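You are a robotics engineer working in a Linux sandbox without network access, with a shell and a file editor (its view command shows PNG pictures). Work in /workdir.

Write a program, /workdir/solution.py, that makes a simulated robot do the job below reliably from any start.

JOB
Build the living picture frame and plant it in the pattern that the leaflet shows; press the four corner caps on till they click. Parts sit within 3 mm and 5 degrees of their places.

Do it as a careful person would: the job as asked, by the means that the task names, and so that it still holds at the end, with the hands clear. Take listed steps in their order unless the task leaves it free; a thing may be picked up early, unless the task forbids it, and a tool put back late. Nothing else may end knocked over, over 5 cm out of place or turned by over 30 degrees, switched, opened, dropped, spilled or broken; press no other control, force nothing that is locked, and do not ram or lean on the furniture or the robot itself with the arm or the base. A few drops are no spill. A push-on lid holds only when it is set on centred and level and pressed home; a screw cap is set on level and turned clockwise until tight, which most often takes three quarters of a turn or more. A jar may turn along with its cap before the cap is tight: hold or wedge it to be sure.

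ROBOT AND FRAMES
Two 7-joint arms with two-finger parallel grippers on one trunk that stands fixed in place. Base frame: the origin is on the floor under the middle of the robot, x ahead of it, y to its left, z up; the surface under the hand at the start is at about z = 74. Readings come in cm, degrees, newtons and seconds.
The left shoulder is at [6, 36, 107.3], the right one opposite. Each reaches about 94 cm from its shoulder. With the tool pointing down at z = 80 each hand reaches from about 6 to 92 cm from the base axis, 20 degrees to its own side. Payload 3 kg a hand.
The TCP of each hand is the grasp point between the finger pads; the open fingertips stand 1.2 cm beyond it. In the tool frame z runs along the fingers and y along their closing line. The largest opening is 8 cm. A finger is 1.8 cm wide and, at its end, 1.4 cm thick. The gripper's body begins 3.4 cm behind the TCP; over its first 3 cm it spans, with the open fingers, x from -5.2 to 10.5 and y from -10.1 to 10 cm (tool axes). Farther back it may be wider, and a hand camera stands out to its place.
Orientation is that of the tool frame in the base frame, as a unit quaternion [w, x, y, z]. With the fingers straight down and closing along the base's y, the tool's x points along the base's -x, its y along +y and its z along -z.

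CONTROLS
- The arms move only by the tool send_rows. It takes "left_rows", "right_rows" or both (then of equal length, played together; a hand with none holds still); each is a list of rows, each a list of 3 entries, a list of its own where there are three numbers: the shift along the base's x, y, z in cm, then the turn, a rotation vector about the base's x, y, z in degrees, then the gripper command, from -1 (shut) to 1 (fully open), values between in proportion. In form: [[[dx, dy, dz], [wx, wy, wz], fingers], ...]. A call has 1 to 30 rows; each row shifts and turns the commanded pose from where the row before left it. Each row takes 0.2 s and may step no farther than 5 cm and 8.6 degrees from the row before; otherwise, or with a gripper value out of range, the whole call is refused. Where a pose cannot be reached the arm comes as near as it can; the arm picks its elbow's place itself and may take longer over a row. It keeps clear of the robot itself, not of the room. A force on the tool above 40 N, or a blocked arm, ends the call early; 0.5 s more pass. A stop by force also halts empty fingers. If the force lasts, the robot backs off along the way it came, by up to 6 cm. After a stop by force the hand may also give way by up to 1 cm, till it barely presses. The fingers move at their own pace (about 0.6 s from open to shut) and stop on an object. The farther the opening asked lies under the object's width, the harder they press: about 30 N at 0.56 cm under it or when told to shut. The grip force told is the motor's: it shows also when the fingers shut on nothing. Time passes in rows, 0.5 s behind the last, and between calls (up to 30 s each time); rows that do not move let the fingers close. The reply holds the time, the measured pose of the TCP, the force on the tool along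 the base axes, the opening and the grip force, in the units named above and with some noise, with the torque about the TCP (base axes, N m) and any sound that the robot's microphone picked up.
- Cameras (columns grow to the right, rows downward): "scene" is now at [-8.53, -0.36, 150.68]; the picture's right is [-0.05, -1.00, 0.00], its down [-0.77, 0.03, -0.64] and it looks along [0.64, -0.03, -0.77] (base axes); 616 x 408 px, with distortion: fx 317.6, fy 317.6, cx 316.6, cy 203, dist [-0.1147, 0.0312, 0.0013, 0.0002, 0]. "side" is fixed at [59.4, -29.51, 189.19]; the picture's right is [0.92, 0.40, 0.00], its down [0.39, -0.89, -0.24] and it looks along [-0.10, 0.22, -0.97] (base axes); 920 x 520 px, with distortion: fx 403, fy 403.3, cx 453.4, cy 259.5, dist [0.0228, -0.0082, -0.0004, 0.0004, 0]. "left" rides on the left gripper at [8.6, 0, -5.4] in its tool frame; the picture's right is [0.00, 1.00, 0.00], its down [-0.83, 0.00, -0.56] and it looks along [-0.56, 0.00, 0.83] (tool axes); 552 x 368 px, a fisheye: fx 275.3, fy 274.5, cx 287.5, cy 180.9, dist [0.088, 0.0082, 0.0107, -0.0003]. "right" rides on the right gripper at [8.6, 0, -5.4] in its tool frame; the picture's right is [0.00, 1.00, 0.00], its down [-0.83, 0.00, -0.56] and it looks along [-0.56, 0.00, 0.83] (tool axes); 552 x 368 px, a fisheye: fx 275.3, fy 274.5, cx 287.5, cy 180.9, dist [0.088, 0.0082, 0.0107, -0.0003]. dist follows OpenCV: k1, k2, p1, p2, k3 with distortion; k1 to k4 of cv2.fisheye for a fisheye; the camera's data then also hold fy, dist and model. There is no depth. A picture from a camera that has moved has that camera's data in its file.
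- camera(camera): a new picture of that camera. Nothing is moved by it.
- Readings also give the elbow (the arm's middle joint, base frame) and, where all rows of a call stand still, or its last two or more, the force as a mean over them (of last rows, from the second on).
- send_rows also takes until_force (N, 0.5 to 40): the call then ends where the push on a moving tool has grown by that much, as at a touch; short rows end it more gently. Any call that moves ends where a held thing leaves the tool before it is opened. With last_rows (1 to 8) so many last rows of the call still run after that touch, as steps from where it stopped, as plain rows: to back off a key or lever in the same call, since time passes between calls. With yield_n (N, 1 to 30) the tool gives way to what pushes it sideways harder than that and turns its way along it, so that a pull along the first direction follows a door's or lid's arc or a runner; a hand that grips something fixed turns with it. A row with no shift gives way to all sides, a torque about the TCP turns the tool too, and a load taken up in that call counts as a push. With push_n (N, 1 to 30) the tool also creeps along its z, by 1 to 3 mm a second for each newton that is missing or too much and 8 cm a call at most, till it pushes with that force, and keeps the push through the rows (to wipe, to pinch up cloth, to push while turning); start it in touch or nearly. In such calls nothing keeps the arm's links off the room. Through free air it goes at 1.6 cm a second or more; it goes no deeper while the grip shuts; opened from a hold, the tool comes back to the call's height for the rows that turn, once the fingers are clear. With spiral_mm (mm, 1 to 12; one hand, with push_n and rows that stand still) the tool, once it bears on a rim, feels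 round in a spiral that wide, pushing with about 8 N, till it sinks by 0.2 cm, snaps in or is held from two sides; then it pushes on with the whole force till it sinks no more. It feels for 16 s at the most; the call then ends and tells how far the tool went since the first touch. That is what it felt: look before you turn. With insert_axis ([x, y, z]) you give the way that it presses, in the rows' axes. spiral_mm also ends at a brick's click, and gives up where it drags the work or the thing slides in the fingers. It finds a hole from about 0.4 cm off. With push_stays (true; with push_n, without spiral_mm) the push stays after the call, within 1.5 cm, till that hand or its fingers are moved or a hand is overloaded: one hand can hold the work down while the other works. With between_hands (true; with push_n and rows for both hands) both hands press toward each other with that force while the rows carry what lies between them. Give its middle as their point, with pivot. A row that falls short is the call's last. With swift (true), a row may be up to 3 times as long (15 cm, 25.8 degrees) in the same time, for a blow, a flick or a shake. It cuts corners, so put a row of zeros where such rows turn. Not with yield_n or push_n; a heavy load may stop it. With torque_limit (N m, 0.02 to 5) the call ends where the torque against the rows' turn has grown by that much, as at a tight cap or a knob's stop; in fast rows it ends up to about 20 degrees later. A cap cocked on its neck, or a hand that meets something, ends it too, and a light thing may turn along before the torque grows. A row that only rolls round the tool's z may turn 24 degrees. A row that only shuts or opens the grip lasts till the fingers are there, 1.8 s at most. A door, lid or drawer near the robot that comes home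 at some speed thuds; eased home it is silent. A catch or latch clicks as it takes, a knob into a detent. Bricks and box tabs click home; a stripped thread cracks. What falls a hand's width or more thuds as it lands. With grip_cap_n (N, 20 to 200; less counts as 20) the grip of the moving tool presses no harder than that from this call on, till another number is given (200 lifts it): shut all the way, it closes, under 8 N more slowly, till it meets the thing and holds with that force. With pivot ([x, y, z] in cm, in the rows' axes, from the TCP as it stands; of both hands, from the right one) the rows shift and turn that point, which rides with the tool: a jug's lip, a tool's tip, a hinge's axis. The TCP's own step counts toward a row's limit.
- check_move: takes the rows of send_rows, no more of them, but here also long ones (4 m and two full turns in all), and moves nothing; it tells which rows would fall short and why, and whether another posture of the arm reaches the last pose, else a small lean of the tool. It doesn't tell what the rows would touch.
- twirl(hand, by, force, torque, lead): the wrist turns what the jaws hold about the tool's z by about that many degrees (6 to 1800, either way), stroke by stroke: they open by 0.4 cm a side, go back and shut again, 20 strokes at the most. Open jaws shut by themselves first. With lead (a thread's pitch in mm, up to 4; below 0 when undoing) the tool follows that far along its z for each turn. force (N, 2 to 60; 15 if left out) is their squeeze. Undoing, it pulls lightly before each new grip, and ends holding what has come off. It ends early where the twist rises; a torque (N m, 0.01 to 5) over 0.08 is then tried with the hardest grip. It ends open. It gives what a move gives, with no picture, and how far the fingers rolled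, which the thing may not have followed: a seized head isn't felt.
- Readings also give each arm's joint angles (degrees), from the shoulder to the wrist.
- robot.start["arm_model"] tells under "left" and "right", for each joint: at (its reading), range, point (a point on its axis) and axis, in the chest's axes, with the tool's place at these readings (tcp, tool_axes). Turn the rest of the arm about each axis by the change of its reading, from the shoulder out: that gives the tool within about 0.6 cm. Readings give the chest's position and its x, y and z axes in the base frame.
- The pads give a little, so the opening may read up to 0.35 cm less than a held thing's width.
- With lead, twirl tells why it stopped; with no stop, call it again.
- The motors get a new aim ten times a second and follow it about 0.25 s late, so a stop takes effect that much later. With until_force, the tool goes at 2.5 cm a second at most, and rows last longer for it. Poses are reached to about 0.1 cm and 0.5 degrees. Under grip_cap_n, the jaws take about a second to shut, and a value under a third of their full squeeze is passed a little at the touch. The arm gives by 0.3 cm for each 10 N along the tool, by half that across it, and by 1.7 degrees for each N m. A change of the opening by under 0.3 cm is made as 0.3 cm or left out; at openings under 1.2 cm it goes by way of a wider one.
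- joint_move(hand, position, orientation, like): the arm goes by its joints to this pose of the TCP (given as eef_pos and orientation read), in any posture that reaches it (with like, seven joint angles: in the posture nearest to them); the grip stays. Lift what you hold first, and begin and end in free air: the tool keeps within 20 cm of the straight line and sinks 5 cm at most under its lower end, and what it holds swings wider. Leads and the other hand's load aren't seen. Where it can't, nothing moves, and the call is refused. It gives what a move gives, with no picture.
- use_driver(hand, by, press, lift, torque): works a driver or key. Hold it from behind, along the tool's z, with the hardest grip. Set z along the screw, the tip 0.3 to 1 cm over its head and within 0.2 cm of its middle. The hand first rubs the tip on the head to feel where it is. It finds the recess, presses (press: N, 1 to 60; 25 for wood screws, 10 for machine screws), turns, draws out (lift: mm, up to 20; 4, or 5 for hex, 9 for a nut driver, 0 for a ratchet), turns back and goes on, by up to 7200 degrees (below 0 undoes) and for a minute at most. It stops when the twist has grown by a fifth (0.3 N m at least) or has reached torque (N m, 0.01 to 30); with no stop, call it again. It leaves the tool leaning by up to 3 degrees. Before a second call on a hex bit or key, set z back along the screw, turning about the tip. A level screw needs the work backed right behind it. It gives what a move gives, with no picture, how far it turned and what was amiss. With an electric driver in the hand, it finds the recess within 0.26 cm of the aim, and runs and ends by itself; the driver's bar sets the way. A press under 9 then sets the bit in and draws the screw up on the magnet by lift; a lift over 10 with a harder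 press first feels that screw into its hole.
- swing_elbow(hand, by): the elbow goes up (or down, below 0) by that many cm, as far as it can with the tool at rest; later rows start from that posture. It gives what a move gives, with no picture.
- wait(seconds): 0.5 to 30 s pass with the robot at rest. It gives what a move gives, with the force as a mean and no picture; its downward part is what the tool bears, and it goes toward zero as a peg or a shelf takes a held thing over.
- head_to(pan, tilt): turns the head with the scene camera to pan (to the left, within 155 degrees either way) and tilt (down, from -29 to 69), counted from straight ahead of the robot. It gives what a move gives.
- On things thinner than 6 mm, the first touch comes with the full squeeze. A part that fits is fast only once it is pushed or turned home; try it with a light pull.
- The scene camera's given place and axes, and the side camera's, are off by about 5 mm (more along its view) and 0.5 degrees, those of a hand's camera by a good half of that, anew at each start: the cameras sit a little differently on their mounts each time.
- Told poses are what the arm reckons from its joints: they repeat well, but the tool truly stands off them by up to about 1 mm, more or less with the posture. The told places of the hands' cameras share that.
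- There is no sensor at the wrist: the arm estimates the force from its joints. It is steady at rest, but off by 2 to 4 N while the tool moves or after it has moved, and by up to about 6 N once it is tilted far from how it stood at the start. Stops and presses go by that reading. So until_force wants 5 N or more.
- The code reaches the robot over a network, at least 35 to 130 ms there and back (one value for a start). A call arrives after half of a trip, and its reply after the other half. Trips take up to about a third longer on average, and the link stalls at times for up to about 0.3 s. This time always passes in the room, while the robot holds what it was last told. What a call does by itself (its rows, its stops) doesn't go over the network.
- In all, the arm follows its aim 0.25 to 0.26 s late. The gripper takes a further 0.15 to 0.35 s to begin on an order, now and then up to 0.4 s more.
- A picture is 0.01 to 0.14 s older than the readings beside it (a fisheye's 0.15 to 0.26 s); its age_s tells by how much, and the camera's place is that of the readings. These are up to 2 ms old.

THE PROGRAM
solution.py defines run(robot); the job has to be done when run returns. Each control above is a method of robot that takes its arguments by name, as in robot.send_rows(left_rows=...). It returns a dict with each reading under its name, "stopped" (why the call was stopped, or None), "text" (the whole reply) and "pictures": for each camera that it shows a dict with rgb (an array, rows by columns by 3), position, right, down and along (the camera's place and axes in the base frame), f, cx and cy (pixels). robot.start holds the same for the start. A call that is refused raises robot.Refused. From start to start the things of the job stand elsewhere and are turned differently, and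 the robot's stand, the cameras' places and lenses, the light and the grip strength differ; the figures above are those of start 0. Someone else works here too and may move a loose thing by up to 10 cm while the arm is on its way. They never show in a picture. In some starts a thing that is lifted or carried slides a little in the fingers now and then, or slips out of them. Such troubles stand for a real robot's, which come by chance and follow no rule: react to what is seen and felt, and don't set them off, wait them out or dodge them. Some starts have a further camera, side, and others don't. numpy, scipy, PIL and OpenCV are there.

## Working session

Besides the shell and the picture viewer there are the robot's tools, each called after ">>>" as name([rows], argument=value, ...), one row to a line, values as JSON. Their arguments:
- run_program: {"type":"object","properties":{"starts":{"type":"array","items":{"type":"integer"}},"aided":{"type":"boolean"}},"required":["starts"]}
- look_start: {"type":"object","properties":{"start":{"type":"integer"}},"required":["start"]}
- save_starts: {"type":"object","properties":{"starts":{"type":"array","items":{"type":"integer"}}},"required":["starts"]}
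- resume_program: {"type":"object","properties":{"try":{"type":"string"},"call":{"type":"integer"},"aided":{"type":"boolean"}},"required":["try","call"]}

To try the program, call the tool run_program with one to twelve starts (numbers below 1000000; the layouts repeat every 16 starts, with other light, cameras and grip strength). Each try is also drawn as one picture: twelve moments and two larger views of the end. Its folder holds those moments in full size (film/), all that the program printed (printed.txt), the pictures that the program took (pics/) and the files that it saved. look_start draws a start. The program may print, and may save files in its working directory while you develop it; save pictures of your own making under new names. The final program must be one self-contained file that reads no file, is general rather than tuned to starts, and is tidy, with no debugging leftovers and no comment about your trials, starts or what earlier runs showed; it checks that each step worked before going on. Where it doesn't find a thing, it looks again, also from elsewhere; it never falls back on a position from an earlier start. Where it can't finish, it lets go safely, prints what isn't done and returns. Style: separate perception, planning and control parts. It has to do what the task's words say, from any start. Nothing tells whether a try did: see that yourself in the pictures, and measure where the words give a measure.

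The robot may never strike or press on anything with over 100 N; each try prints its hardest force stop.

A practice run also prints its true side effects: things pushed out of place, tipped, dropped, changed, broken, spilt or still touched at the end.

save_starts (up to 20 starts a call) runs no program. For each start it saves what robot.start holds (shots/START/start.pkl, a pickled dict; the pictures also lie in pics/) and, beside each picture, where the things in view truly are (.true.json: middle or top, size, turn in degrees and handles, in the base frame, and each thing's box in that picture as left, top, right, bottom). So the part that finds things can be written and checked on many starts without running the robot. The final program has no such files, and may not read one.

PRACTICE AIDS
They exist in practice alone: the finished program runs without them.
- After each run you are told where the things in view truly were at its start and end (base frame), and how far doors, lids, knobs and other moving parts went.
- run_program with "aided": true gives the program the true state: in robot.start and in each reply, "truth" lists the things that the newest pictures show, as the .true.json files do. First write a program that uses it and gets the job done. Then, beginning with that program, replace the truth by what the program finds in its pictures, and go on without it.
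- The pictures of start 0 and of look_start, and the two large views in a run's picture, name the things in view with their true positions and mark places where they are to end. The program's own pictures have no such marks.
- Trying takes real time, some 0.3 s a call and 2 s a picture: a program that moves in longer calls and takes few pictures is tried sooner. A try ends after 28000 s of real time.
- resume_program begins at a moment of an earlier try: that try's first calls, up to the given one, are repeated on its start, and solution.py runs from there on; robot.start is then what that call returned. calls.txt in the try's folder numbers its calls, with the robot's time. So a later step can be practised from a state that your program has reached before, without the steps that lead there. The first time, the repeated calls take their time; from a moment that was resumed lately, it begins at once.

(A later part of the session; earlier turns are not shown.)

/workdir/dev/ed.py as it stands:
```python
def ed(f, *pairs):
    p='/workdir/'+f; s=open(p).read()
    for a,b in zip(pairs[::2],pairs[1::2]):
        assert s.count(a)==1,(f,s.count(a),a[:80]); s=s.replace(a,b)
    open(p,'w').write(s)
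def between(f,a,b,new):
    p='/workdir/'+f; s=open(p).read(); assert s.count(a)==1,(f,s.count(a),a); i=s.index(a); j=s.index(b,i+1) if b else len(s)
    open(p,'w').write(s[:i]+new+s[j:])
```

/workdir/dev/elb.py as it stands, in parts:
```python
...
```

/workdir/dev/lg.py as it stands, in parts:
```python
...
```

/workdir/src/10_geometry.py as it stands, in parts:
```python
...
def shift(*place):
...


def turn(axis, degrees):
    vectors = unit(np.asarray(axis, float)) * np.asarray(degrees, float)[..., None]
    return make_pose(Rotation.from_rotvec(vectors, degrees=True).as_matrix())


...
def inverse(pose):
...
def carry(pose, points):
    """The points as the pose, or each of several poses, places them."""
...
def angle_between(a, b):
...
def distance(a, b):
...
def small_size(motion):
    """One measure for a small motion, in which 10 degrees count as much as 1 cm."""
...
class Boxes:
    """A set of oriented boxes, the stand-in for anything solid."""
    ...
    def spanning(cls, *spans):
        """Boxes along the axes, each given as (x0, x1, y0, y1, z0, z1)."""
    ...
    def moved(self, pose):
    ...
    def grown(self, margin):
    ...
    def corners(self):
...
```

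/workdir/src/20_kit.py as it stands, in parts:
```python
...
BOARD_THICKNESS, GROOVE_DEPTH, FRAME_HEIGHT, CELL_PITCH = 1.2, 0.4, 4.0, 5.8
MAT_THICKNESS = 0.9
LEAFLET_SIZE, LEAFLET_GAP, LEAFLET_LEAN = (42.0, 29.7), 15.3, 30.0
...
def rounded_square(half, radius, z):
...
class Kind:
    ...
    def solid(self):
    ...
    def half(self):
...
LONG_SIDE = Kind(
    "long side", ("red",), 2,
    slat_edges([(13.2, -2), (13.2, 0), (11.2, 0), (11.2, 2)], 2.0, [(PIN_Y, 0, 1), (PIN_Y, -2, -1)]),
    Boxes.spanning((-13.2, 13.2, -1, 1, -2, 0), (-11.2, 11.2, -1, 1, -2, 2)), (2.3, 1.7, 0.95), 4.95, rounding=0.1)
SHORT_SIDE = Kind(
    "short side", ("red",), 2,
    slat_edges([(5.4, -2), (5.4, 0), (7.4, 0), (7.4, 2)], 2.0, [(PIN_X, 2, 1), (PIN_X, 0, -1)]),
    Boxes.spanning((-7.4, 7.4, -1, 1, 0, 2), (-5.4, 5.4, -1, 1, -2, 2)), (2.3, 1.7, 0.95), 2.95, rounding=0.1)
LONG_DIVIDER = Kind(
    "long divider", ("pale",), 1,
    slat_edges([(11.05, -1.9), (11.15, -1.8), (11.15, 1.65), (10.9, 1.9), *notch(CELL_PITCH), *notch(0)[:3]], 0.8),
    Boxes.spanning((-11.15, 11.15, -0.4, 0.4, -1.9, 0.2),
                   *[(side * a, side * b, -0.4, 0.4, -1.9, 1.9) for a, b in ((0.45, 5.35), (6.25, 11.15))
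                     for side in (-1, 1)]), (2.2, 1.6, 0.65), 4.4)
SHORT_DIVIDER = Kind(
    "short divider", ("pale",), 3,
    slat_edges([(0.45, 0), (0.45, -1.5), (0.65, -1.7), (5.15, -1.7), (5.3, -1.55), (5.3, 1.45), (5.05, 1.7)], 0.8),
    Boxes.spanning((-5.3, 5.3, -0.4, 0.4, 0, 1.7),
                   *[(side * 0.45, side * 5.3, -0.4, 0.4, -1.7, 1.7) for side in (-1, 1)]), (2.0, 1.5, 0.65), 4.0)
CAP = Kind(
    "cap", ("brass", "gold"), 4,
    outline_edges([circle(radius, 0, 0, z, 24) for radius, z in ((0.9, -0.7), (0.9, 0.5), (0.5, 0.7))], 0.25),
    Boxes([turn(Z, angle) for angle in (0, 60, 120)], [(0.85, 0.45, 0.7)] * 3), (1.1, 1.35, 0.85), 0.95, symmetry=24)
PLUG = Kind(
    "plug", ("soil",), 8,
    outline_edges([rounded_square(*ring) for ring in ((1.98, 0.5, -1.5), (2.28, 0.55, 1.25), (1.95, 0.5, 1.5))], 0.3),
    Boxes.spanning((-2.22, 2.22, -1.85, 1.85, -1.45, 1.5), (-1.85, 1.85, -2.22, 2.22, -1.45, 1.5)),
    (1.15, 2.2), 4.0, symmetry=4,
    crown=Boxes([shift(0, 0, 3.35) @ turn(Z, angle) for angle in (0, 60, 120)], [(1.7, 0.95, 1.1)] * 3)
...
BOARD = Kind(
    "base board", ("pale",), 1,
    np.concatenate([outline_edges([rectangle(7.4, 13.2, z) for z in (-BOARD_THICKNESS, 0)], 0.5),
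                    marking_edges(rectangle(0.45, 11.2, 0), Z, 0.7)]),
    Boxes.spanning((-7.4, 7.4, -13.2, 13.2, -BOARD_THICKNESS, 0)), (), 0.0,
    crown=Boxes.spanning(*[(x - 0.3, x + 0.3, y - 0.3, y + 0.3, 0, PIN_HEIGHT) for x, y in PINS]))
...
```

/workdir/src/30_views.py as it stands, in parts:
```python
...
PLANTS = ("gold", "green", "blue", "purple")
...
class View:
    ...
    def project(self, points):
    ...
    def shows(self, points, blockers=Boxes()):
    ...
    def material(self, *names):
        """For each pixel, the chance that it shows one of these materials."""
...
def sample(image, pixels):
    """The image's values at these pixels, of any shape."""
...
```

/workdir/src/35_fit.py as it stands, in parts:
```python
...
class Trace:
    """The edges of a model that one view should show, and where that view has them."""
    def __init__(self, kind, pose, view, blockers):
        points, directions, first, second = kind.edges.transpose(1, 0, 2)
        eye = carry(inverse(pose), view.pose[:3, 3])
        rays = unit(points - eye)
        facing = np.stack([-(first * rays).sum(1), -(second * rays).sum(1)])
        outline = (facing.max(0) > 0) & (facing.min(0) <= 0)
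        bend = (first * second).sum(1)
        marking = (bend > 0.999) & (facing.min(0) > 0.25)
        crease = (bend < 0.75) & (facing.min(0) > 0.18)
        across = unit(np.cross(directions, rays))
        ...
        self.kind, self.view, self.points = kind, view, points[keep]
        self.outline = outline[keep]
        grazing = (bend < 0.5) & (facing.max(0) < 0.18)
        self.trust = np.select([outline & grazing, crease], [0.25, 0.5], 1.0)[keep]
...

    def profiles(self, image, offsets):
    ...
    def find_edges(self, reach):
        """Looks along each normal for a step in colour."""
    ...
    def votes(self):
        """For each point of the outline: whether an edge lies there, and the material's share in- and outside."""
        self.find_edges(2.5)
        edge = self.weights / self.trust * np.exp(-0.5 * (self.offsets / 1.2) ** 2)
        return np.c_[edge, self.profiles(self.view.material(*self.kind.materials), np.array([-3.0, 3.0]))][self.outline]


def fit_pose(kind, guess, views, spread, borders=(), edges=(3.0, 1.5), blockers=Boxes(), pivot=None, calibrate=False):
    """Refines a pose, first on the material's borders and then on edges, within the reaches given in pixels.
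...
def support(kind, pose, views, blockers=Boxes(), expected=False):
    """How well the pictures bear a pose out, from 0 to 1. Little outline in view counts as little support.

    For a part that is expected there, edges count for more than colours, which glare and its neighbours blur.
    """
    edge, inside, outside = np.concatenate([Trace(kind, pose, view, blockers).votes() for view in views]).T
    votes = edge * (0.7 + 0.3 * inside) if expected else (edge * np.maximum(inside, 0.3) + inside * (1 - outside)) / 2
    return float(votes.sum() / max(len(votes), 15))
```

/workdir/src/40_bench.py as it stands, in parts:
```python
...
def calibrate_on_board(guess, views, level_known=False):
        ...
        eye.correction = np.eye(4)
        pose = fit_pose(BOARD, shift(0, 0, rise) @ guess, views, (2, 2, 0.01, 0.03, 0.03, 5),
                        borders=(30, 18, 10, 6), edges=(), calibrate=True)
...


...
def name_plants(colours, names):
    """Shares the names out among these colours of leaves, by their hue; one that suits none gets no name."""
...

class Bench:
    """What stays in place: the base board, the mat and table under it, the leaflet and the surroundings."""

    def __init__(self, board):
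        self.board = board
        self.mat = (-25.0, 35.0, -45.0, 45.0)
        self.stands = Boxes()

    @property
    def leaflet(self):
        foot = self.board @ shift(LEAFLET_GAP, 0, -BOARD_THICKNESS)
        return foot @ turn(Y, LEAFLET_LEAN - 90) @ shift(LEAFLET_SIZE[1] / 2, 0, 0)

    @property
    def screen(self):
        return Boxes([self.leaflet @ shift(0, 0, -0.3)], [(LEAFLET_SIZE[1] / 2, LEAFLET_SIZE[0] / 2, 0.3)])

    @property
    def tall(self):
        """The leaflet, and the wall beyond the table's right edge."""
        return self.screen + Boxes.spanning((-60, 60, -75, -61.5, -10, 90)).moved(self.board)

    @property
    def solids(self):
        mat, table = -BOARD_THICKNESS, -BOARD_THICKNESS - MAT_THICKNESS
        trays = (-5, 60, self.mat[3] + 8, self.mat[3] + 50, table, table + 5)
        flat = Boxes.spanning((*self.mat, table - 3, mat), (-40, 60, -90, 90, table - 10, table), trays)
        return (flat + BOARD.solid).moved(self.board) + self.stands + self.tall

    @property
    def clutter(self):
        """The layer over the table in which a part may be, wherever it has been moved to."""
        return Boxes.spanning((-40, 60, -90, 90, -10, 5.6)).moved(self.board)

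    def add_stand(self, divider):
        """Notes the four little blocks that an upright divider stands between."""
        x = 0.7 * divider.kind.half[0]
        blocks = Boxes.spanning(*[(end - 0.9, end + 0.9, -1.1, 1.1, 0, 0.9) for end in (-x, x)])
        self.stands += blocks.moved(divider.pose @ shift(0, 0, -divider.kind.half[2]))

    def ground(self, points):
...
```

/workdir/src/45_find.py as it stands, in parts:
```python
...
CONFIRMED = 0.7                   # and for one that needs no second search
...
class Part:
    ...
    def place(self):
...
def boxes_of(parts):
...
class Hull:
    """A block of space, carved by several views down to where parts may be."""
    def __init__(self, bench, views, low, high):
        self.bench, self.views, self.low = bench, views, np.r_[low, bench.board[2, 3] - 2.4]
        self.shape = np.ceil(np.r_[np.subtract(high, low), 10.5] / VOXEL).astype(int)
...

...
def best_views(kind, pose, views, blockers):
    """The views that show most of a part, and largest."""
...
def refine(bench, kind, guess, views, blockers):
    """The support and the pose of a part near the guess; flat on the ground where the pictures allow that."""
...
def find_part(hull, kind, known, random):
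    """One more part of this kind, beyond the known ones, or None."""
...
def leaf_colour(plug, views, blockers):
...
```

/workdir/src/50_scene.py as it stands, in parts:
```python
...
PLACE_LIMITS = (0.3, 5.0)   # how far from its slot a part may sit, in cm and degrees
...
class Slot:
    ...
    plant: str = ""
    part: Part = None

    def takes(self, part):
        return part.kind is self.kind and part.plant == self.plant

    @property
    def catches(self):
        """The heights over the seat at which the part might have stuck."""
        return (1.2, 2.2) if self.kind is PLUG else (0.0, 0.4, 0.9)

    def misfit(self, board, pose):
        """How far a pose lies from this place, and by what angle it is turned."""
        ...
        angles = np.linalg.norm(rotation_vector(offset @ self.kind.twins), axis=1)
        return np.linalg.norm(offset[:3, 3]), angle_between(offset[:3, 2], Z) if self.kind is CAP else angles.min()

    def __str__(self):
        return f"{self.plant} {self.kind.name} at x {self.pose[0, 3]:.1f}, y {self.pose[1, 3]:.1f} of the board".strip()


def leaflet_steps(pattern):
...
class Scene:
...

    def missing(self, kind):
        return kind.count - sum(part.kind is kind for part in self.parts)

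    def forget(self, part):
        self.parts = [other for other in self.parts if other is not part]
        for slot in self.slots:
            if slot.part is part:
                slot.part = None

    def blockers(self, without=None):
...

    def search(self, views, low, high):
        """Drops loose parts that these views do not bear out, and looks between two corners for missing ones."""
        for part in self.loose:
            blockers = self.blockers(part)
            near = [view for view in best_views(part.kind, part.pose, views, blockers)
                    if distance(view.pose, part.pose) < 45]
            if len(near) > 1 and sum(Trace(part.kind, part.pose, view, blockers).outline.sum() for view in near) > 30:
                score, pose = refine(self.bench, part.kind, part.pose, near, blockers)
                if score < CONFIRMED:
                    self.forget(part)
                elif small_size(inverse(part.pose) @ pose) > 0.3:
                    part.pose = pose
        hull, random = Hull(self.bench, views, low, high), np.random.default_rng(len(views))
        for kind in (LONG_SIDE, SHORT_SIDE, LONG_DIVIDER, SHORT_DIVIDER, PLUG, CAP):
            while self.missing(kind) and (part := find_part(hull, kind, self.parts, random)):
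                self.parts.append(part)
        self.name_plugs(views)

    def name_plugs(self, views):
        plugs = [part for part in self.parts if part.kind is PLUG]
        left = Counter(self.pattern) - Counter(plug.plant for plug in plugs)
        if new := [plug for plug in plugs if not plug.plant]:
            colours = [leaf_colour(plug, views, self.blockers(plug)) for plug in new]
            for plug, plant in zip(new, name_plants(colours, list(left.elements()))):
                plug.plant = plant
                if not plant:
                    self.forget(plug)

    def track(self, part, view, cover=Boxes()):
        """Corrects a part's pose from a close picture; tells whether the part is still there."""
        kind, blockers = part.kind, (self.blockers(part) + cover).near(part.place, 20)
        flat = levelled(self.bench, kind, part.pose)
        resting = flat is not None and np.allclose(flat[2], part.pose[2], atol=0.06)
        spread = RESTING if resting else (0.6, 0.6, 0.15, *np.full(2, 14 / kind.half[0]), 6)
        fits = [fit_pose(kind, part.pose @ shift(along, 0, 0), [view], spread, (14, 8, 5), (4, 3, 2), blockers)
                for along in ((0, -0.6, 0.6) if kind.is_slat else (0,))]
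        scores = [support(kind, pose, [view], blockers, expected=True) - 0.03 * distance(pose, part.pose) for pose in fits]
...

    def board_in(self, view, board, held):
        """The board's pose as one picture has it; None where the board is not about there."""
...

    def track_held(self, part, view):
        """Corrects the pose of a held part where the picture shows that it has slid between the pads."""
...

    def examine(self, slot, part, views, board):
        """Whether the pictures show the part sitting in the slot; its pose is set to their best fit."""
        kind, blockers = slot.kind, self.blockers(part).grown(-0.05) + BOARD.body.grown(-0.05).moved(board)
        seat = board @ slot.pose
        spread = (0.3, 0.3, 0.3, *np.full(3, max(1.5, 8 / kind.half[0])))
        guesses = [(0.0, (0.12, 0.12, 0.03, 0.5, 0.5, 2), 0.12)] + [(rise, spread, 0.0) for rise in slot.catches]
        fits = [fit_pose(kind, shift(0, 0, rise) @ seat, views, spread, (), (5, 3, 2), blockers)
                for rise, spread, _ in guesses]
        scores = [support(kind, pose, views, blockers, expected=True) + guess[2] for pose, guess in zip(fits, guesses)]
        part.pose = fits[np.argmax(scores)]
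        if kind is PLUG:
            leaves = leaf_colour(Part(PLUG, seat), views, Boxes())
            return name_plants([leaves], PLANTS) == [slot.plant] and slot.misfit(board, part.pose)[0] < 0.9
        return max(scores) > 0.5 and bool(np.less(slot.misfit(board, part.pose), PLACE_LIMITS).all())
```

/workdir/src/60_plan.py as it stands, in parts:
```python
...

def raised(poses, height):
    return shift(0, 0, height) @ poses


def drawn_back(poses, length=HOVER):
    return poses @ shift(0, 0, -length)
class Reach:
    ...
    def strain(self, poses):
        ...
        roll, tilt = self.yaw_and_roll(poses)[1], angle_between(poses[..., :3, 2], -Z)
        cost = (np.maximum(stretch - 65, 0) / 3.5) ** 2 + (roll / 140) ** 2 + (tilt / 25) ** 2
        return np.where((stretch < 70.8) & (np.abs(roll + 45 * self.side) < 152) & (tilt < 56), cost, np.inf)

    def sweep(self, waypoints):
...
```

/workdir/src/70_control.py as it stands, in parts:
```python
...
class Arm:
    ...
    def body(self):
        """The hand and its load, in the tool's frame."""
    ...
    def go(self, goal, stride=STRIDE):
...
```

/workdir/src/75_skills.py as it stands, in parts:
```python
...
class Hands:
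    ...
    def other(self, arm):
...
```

```bash
cd /workdir
python3 - <<'EOF'
import sys; sys.path.insert(0,'dev')
from ed import *
between('src/40_bench.py','class Bench:',None,'''class Bench:
    """The base board, which may slide, and what stays in place: the mat, the table, the leaflet and the wall."""

    def __init__(self, board):
        self.board = board
        self.site = board       # where the board stood at first; the surroundings are given in this frame
        self.mat = (-25.0, 35.0, -45.0, 45.0)
        self.stands = Boxes()

    @property
    def level(self):
        return self.board[2, 3]

    @property
    def leaflet(self):
        foot = self.site @ shift(LEAFLET_GAP, 0, -BOARD_THICKNESS)
        return foot @ turn(Y, LEAFLET_LEAN - 90) @ shift(LEAFLET_SIZE[1] / 2, 0, 0)

    @property
    def screen(self):
        return Boxes([self.leaflet @ shift(0, 0, -0.3)], [(LEAFLET_SIZE[1] / 2, LEAFLET_SIZE[0] / 2, 0.3)])

    @property
    def solids(self):
        mat, table = -BOARD_THICKNESS, -BOARD_THICKNESS - MAT_THICKNESS
        trays = (-5, 60, self.mat[3] + 8, self.mat[3] + 50, table, table + 5)
        wall = (-60, 60, -75, -61.5, -10, 90)
        fixed = Boxes.spanning((*self.mat, table - 3, mat), (-40, 60, -90, 90, table - 10, table), trays, wall)
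        return fixed.moved(self.site) + BOARD.solid.moved(self.board) + self.stands + self.screen

    @property
    def clutter(self):
        """The layer over the table in which a part may be, wherever it has been moved to."""
        return Boxes.spanning((-40, 60, -90, 90, -10, 5.6)).moved(self.site)

    def add_stand(self, divider):
        """Notes the four little blocks that an upright divider stands between."""
        x = 0.7 * divider.kind.half[0]
        blocks = Boxes.spanning(*[(end - 0.9, end + 0.9, -1.1, 1.1, 0, 0.9) for end in (-x, x)])
        self.stands += blocks.moved(divider.pose @ shift(0, 0, -divider.kind.half[2]))

    def ground(self, points):
        """The height of the board, the mat or the table under each point."""
        on_site, on_board = (carry(inverse(pose), points)[..., :2] for pose in (self.site, self.board))
        on_mat = ((on_site > self.mat[::2]) & (on_site < self.mat[1::2])).all(-1)
        return self.level - BOARD_THICKNESS * (np.abs(on_board) > BOARD.half[:2]).any(-1) - MAT_THICKNESS * ~on_mat
''')
ed('src/35_fit.py',
'''        self.outline = outline[keep]
''','''        self.outline, self.crosswise = outline[keep], np.abs(directions[keep, 0]) < 0.7
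''',
'''        """For each point of the outline: whether an edge lies there, and the material's share in- and outside."""
        self.find_edges(2.5)
        edge = self.weights / self.trust * np.exp(-0.5 * (self.offsets / 1.2) ** 2)
        return np.c_[edge, self.profiles(self.view.material(*self.kind.materials), np.array([-3.0, 3.0]))][self.outline]
''','''        """For each point of the outline: whether an edge lies there, the material's share inside and outside,
        and whether the point belongs to an end of the part."""
        self.find_edges(2.5)
        edge = self.weights / self.trust * np.exp(-0.5 * (self.offsets / 1.2) ** 2)
        shares = self.profiles(self.view.material(*self.kind.materials), np.array([-3.0, 3.0]))
        return np.c_[edge, shares, self.crosswise][self.outline]
''',
'''    For a part that is expected there, edges count for more than colours, which glare and its neighbours blur.
    """
    edge, inside, outside = np.concatenate([Trace(kind, pose, view, blockers).votes() for view in views]).T
    votes = edge * (0.7 + 0.3 * inside) if expected else (edge * np.maximum(inside, 0.3) + inside * (1 - outside)) / 2
    return float(votes.sum() / max(len(votes), 15))
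''','''    For a part that is expected there, edges count for more than colours, which glare and its neighbours blur.
    A slat's long edges fit anywhere along it, so its ends have to fit as well.
    """
    edge, inside, outside, ends = np.concatenate([Trace(kind, pose, view, blockers).votes() for view in views]).T
    votes = edge * (0.7 + 0.3 * inside) if expected else (edge * np.maximum(inside, 0.3) + inside * (1 - outside)) / 2
    score = votes.sum() / max(len(votes), 15)
    if expected and kind.is_slat and ends.sum() > 5:
        score = min(score, 0.4 * score + 0.6 * votes @ ends / ends.sum() + 0.1)
    return float(score)
''')
EOF
sed -i 's/bench\.board\[2, 3\]/bench.level/g' src/*.py; grep -n "bench.board" src/*.py | cut -c1-170
```

```text
src/45_find.py:72:            alike += BOARD.body.moved(self.bench.board) + self.bench.stands
src/50_scene.py:74:        pins = BOARD.crown.moved(self.bench.board)
src/50_scene.py:128:        fixed = BOARD.solid.moved(self.bench.board) + self.bench.stands
src/60_plan.py:237:    spots = np.array([bench.board @ shift(x, y, kind.half[2] - BOARD_THICKNESS) @ turn(Z, yaw)
src/60_plan.py:243:    local = carry(inverse(bench.board), spots[:, :3, 3])
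src/60_plan.py:244:    ends = carry(inverse(bench.board) @ spots, np.array([X, -X]) * kind.half[0])[..., 0]
src/60_plan.py:288:                 and (leg := plan_direct(arms, part, slot_goals(slot, bench.board), scene.obstacles(part)))]
src/60_plan.py:291:    meeting = (np.clip(bench.board[0, 3] - 12, 46, 54), 0.0, bench.level + 15)
src/60_plan.py:293:        goals, obstacles = slot_goals(slot, bench.board), scene.obstacles(part)
src/75_skills.py:27:        inner_x = self.bench.board[0, 3] - 10
src/75_skills.py:146:            goal = self.line_up(arm, slot, inverse(self.bench.board) @ leg.goal, nudge)
src/75_skills.py:196:                part.pose = self.bench.board @ slot.pose
src/80_job.py:39:            views += self.hands.look_around(arm, self.bench.board[:3, 3], 25, start)
src/80_job.py:40:            if views and (board := calibrate_on_board(self.bench.board, views)) is not None:
src/80_job.py:41:                self.bench.board = board
src/80_job.py:45:                        arm.board = self.bench.board = board
src/80_job.py:51:            for view in self.hands.look_at(arm, carry(self.bench.board, np.array([x, y, z])), span, yaw, -10):
src/80_job.py:59:            arm, carry(self.bench.board, np.array([x, side * y, 0])), 29, side * (yaw + turned), pitch)]
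src/80_job.py:62:        corners = carry(self.bench.board, np.array([(-25, arm.reach.side * y, 0) for y in (-15, 59)]))[:, :2]
src/80_job.py:69:        self.bench.mat = measure_mat(self.bench.board, views[left] + views[right])
src/80_job.py:85:            views = self.survey_side(arm, turned) + self.hands.look_around(arm, self.bench.board[:3, 3], 28, turned)
```

```bash
cd /workdir; python3 - <<'EOF'
import sys; sys.path.insert(0,'dev')
from ed import *
ed('src/50_scene.py',
'''    part: Part = None

    def takes(self, part):
        return part.kind is self.kind and part.plant == self.plant
''','''    part: Part = None
    clicked: bool = False

    @property
    def done(self):
        return self.part is not None and (self.clicked or self.kind is not CAP)

    def takes(self, part):
        return part.kind is self.kind and part.plant == self.plant
''',
'''        return np.linalg.norm(offset[:3, 3]), angle_between(offset[:3, 2], Z) if self.kind is CAP else angles.min()
''','''        return np.linalg.norm(offset[:3, 3]), angle_between(offset[:3, 2], Z) if self.kind is CAP else angles.min()

    def holds(self, board, pose):
        """Whether a part at this pose sits here. A plug that is down in its cell has no room to sit otherwise."""
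        return bool(np.less(self.misfit(board, pose), (0.8, 15) if self.kind is PLUG else PLACE_LIMITS).all())
''',
'''    def missing(self, kind):
        return kind.count - sum(part.kind is kind for part in self.parts)
''','''    @property
    def open_slots(self):
        """What is left to do in the first step that is not finished."""
        return next((slots for step in self.steps if (slots := [slot for slot in step if not slot.done])), [])

    def missing(self, kind):
        return kind.count - sum(part.kind is kind for part in self.parts)

    def seat(self, slot, part):
        slot.part, part.pose = part, self.bench.board @ slot.pose
        if part not in self.parts:
            self.parts.append(part)

    def move_board(self, board):
        self.bench.board = board
        for slot in self.slots:
            if slot.part:
                self.seat(slot, slot.part)
''',
'''    def forget(self, part):
        self.parts = [other for other in self.parts if other is not part]
        for slot in self.slots:
            if slot.part is part:
                slot.part = None
''','''    def forget(self, part):
        self.parts = [other for other in self.parts if other is not part]
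''')
between('src/50_scene.py','    def search(self, views, low, high):','    def name_plugs','''    def search(self, views, low, high):
        """Brings the list of parts up to date between two corners."""
        for part in self.loose:
            if (part.place[:2] > low + 3).all() and (part.place[:2] < high - 3).all():
                self.confirm(part, views)
        self.review_slots(views)
        hull, random = Hull(self.bench, views, low, high), np.random.default_rng(len(views))
        for kind in (LONG_SIDE, SHORT_SIDE, LONG_DIVIDER, SHORT_DIVIDER, PLUG, CAP):
            while self.missing(kind) and (part := find_part(hull, kind, self.parts, random)):
                self.parts.append(part)
        self.name_plugs(views)
        for slot, part in itertools.product(self.open_slots, self.loose):
            if not slot.part and slot.takes(part) and slot.holds(self.bench.board, part.pose):
                self.seat(slot, part)

    def confirm(self, part, views):
        """Drops a part that the views should show well but do not bear out."""
        blockers = self.blockers(part)
        near = [view for view in best_views(part.kind, part.pose, views, blockers) if distance(view.pose, part.pose) < 45]
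        if len(near) > 1 and sum(Trace(part.kind, part.pose, view, blockers).outline.sum() for view in near) > 30:
            score, pose = refine(self.bench, part.kind, part.pose, near, blockers)
            if score < CONFIRMED:
                self.forget(part)
            elif small_size(inverse(part.pose) @ pose) > 0.3:
                part.pose = pose

    def review_slots(self, views):
        """Looks whether a missing part sits in one of the slots that were thought to be empty."""
        for slot in self.open_slots:
            part = Part(slot.kind, self.bench.board @ slot.pose, slot.plant)
            wanted = sum(other.takes(part) for other in self.slots) > sum(map(slot.takes, self.parts))
            near = [view for view in views if distance(view.pose, part.pose) < 38 and view.shows(part.place[None])[0]]
            if not slot.part and wanted and len(near) > 1 and self.examine(slot, part, near, self.bench.board):
                self.seat(slot, part)

''')
between('src/50_scene.py','    def board_in(self','    def track_held','''    def board_in(self, views, board, unsure=Boxes()):
        """The board's pose as close pictures have it, leaving an unsure region out; None if it is not about there."""
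        model = self.assembly
        others = [part for part in self.parts if part in self.loose or not part.kind.is_slat]
        blockers = boxes_of(others).grown(0.25) + unsure
        fits = [fit_pose(model, board, views, (0.06, 0.06, 0.01, 0.02, 0.02, 0.12), (), (4, 3, 2), blockers),
                fit_pose(model, board, views, (0.4, 0.4, 0.01, 0.02, 0.02, 1.5), (), (9, 6, 4, 3, 2), blockers)]
        scores = np.array([support(model, pose, views, blockers, expected=True) for pose in fits]) + (0.08, 0)
        return fits[scores.argmax()] if scores.max() > 0.4 else None

    def board_among(self, views, board):
        """The board's pose in pictures from several sides, wherever it has got to; or None."""
        model, level = self.assembly, board[2, 3]
        blockers = boxes_of(part for part in self.loose).grown(0.25)
        guesses = [board] + [raised(pose, level - pose[2, 3]) for pose in map(spot_board, views) if pose is not None]
        fits = [fit_pose(model, guess, views, (2, 2, 0.01, 0.02, 0.02, 6), borders, (6, 4, 3, 2), blockers)
                for guess in guesses for borders in ((), (24, 14, 8))]
        best = max(fits, key=lambda pose: support(model, pose, views, blockers, expected=True))
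        return self.board_in(views, best)

''')
between('src/50_scene.py','    def examine(self',None,'''    def examine(self, slot, part, views, board):
        """Whether the pictures show the part sitting in the slot; its pose is set to their best fit."""
        kind, blockers = slot.kind, self.blockers(part).grown(-0.05) + BOARD.body.grown(-0.05).moved(board)
        seat = board @ slot.pose
        spread = (0.3, 0.3, 0.3, *np.full(3, max(1.5, 8 / kind.half[0])))
        guesses = [(0.0, (0.12, 0.12, 0.03, 0.5, 0.5, 2), 0.12)] + [(rise, spread, 0.0) for rise in slot.catches]
        fits = [fit_pose(kind, raised(seat, rise), views, spread, (), (5, 3, 2), blockers) for rise, spread, _ in guesses]
        scores = [support(kind, pose, views, blockers, expected=True) + guess[2] for pose, guess in zip(fits, guesses)]
        part.pose = fits[np.argmax(scores)]
        if kind is PLUG:
            leaves = leaf_colour(Part(PLUG, seat), views, Boxes())
            there = name_plants([leaves], PLANTS) == [slot.plant] and soil_share(part, views, blockers) > 0.3
        else:
            there = max(scores) > 0.5
        return there and slot.holds(board, part.pose)
''')
open('src/45_find.py','a').write('''

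def soil_share(plug, views, blockers):
    """How much of the rim of a plug's top looks like soil."""
    points, hidden = carry(plug.pose, rounded_square(1.95, 0.5, 1.5)), blockers + PLUG.crown.moved(plug.pose)
    shares = np.concatenate([sample(view.material("soil"), view.project(points[view.shows(points, hidden)]))
                             for view in views])
    return shares.sum() / max(len(shares), 3)
''')
ed('src/60_plan.py','''def raised(poses, height):
    return shift(0, 0, height) @ poses


''','',
'''        cost = (np.maximum(stretch - 65, 0) / 3.5) ** 2 + (roll / 140) ** 2 + (tilt / 25) ** 2
        return np.where((stretch < 70.8) & (np.abs(roll + 45 * self.side) < 152) & (tilt < 56), cost, np.inf)
''','''        cost = ((stretch - np.clip(stretch, 28, 65)) / 3.5) ** 2 + (roll / 140) ** 2 + (tilt / 25) ** 2
        possible = (stretch > 23.5) & (stretch < 70.8) & (np.abs(roll + 45 * self.side) < 152) & (tilt < 56)
        return np.where(possible, cost, np.inf)
''',
'spots = np.array([bench.board @','spots = np.array([bench.site @',
'local = carry(inverse(bench.board), spots','local = carry(inverse(bench.site), spots',
'ends = carry(inverse(bench.board) @ spots','ends = carry(inverse(bench.site) @ spots')
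ed('src/10_geometry.py','''def turn(axis, degrees):''','''def raised(poses, height):
    return shift(0, 0, height) @ poses


def turn(axis, degrees):''')
ed('src/40_bench.py','shift(0, 0, rise) @ guess','raised(guess, rise)')
EOF
```

```text
(no output)
```

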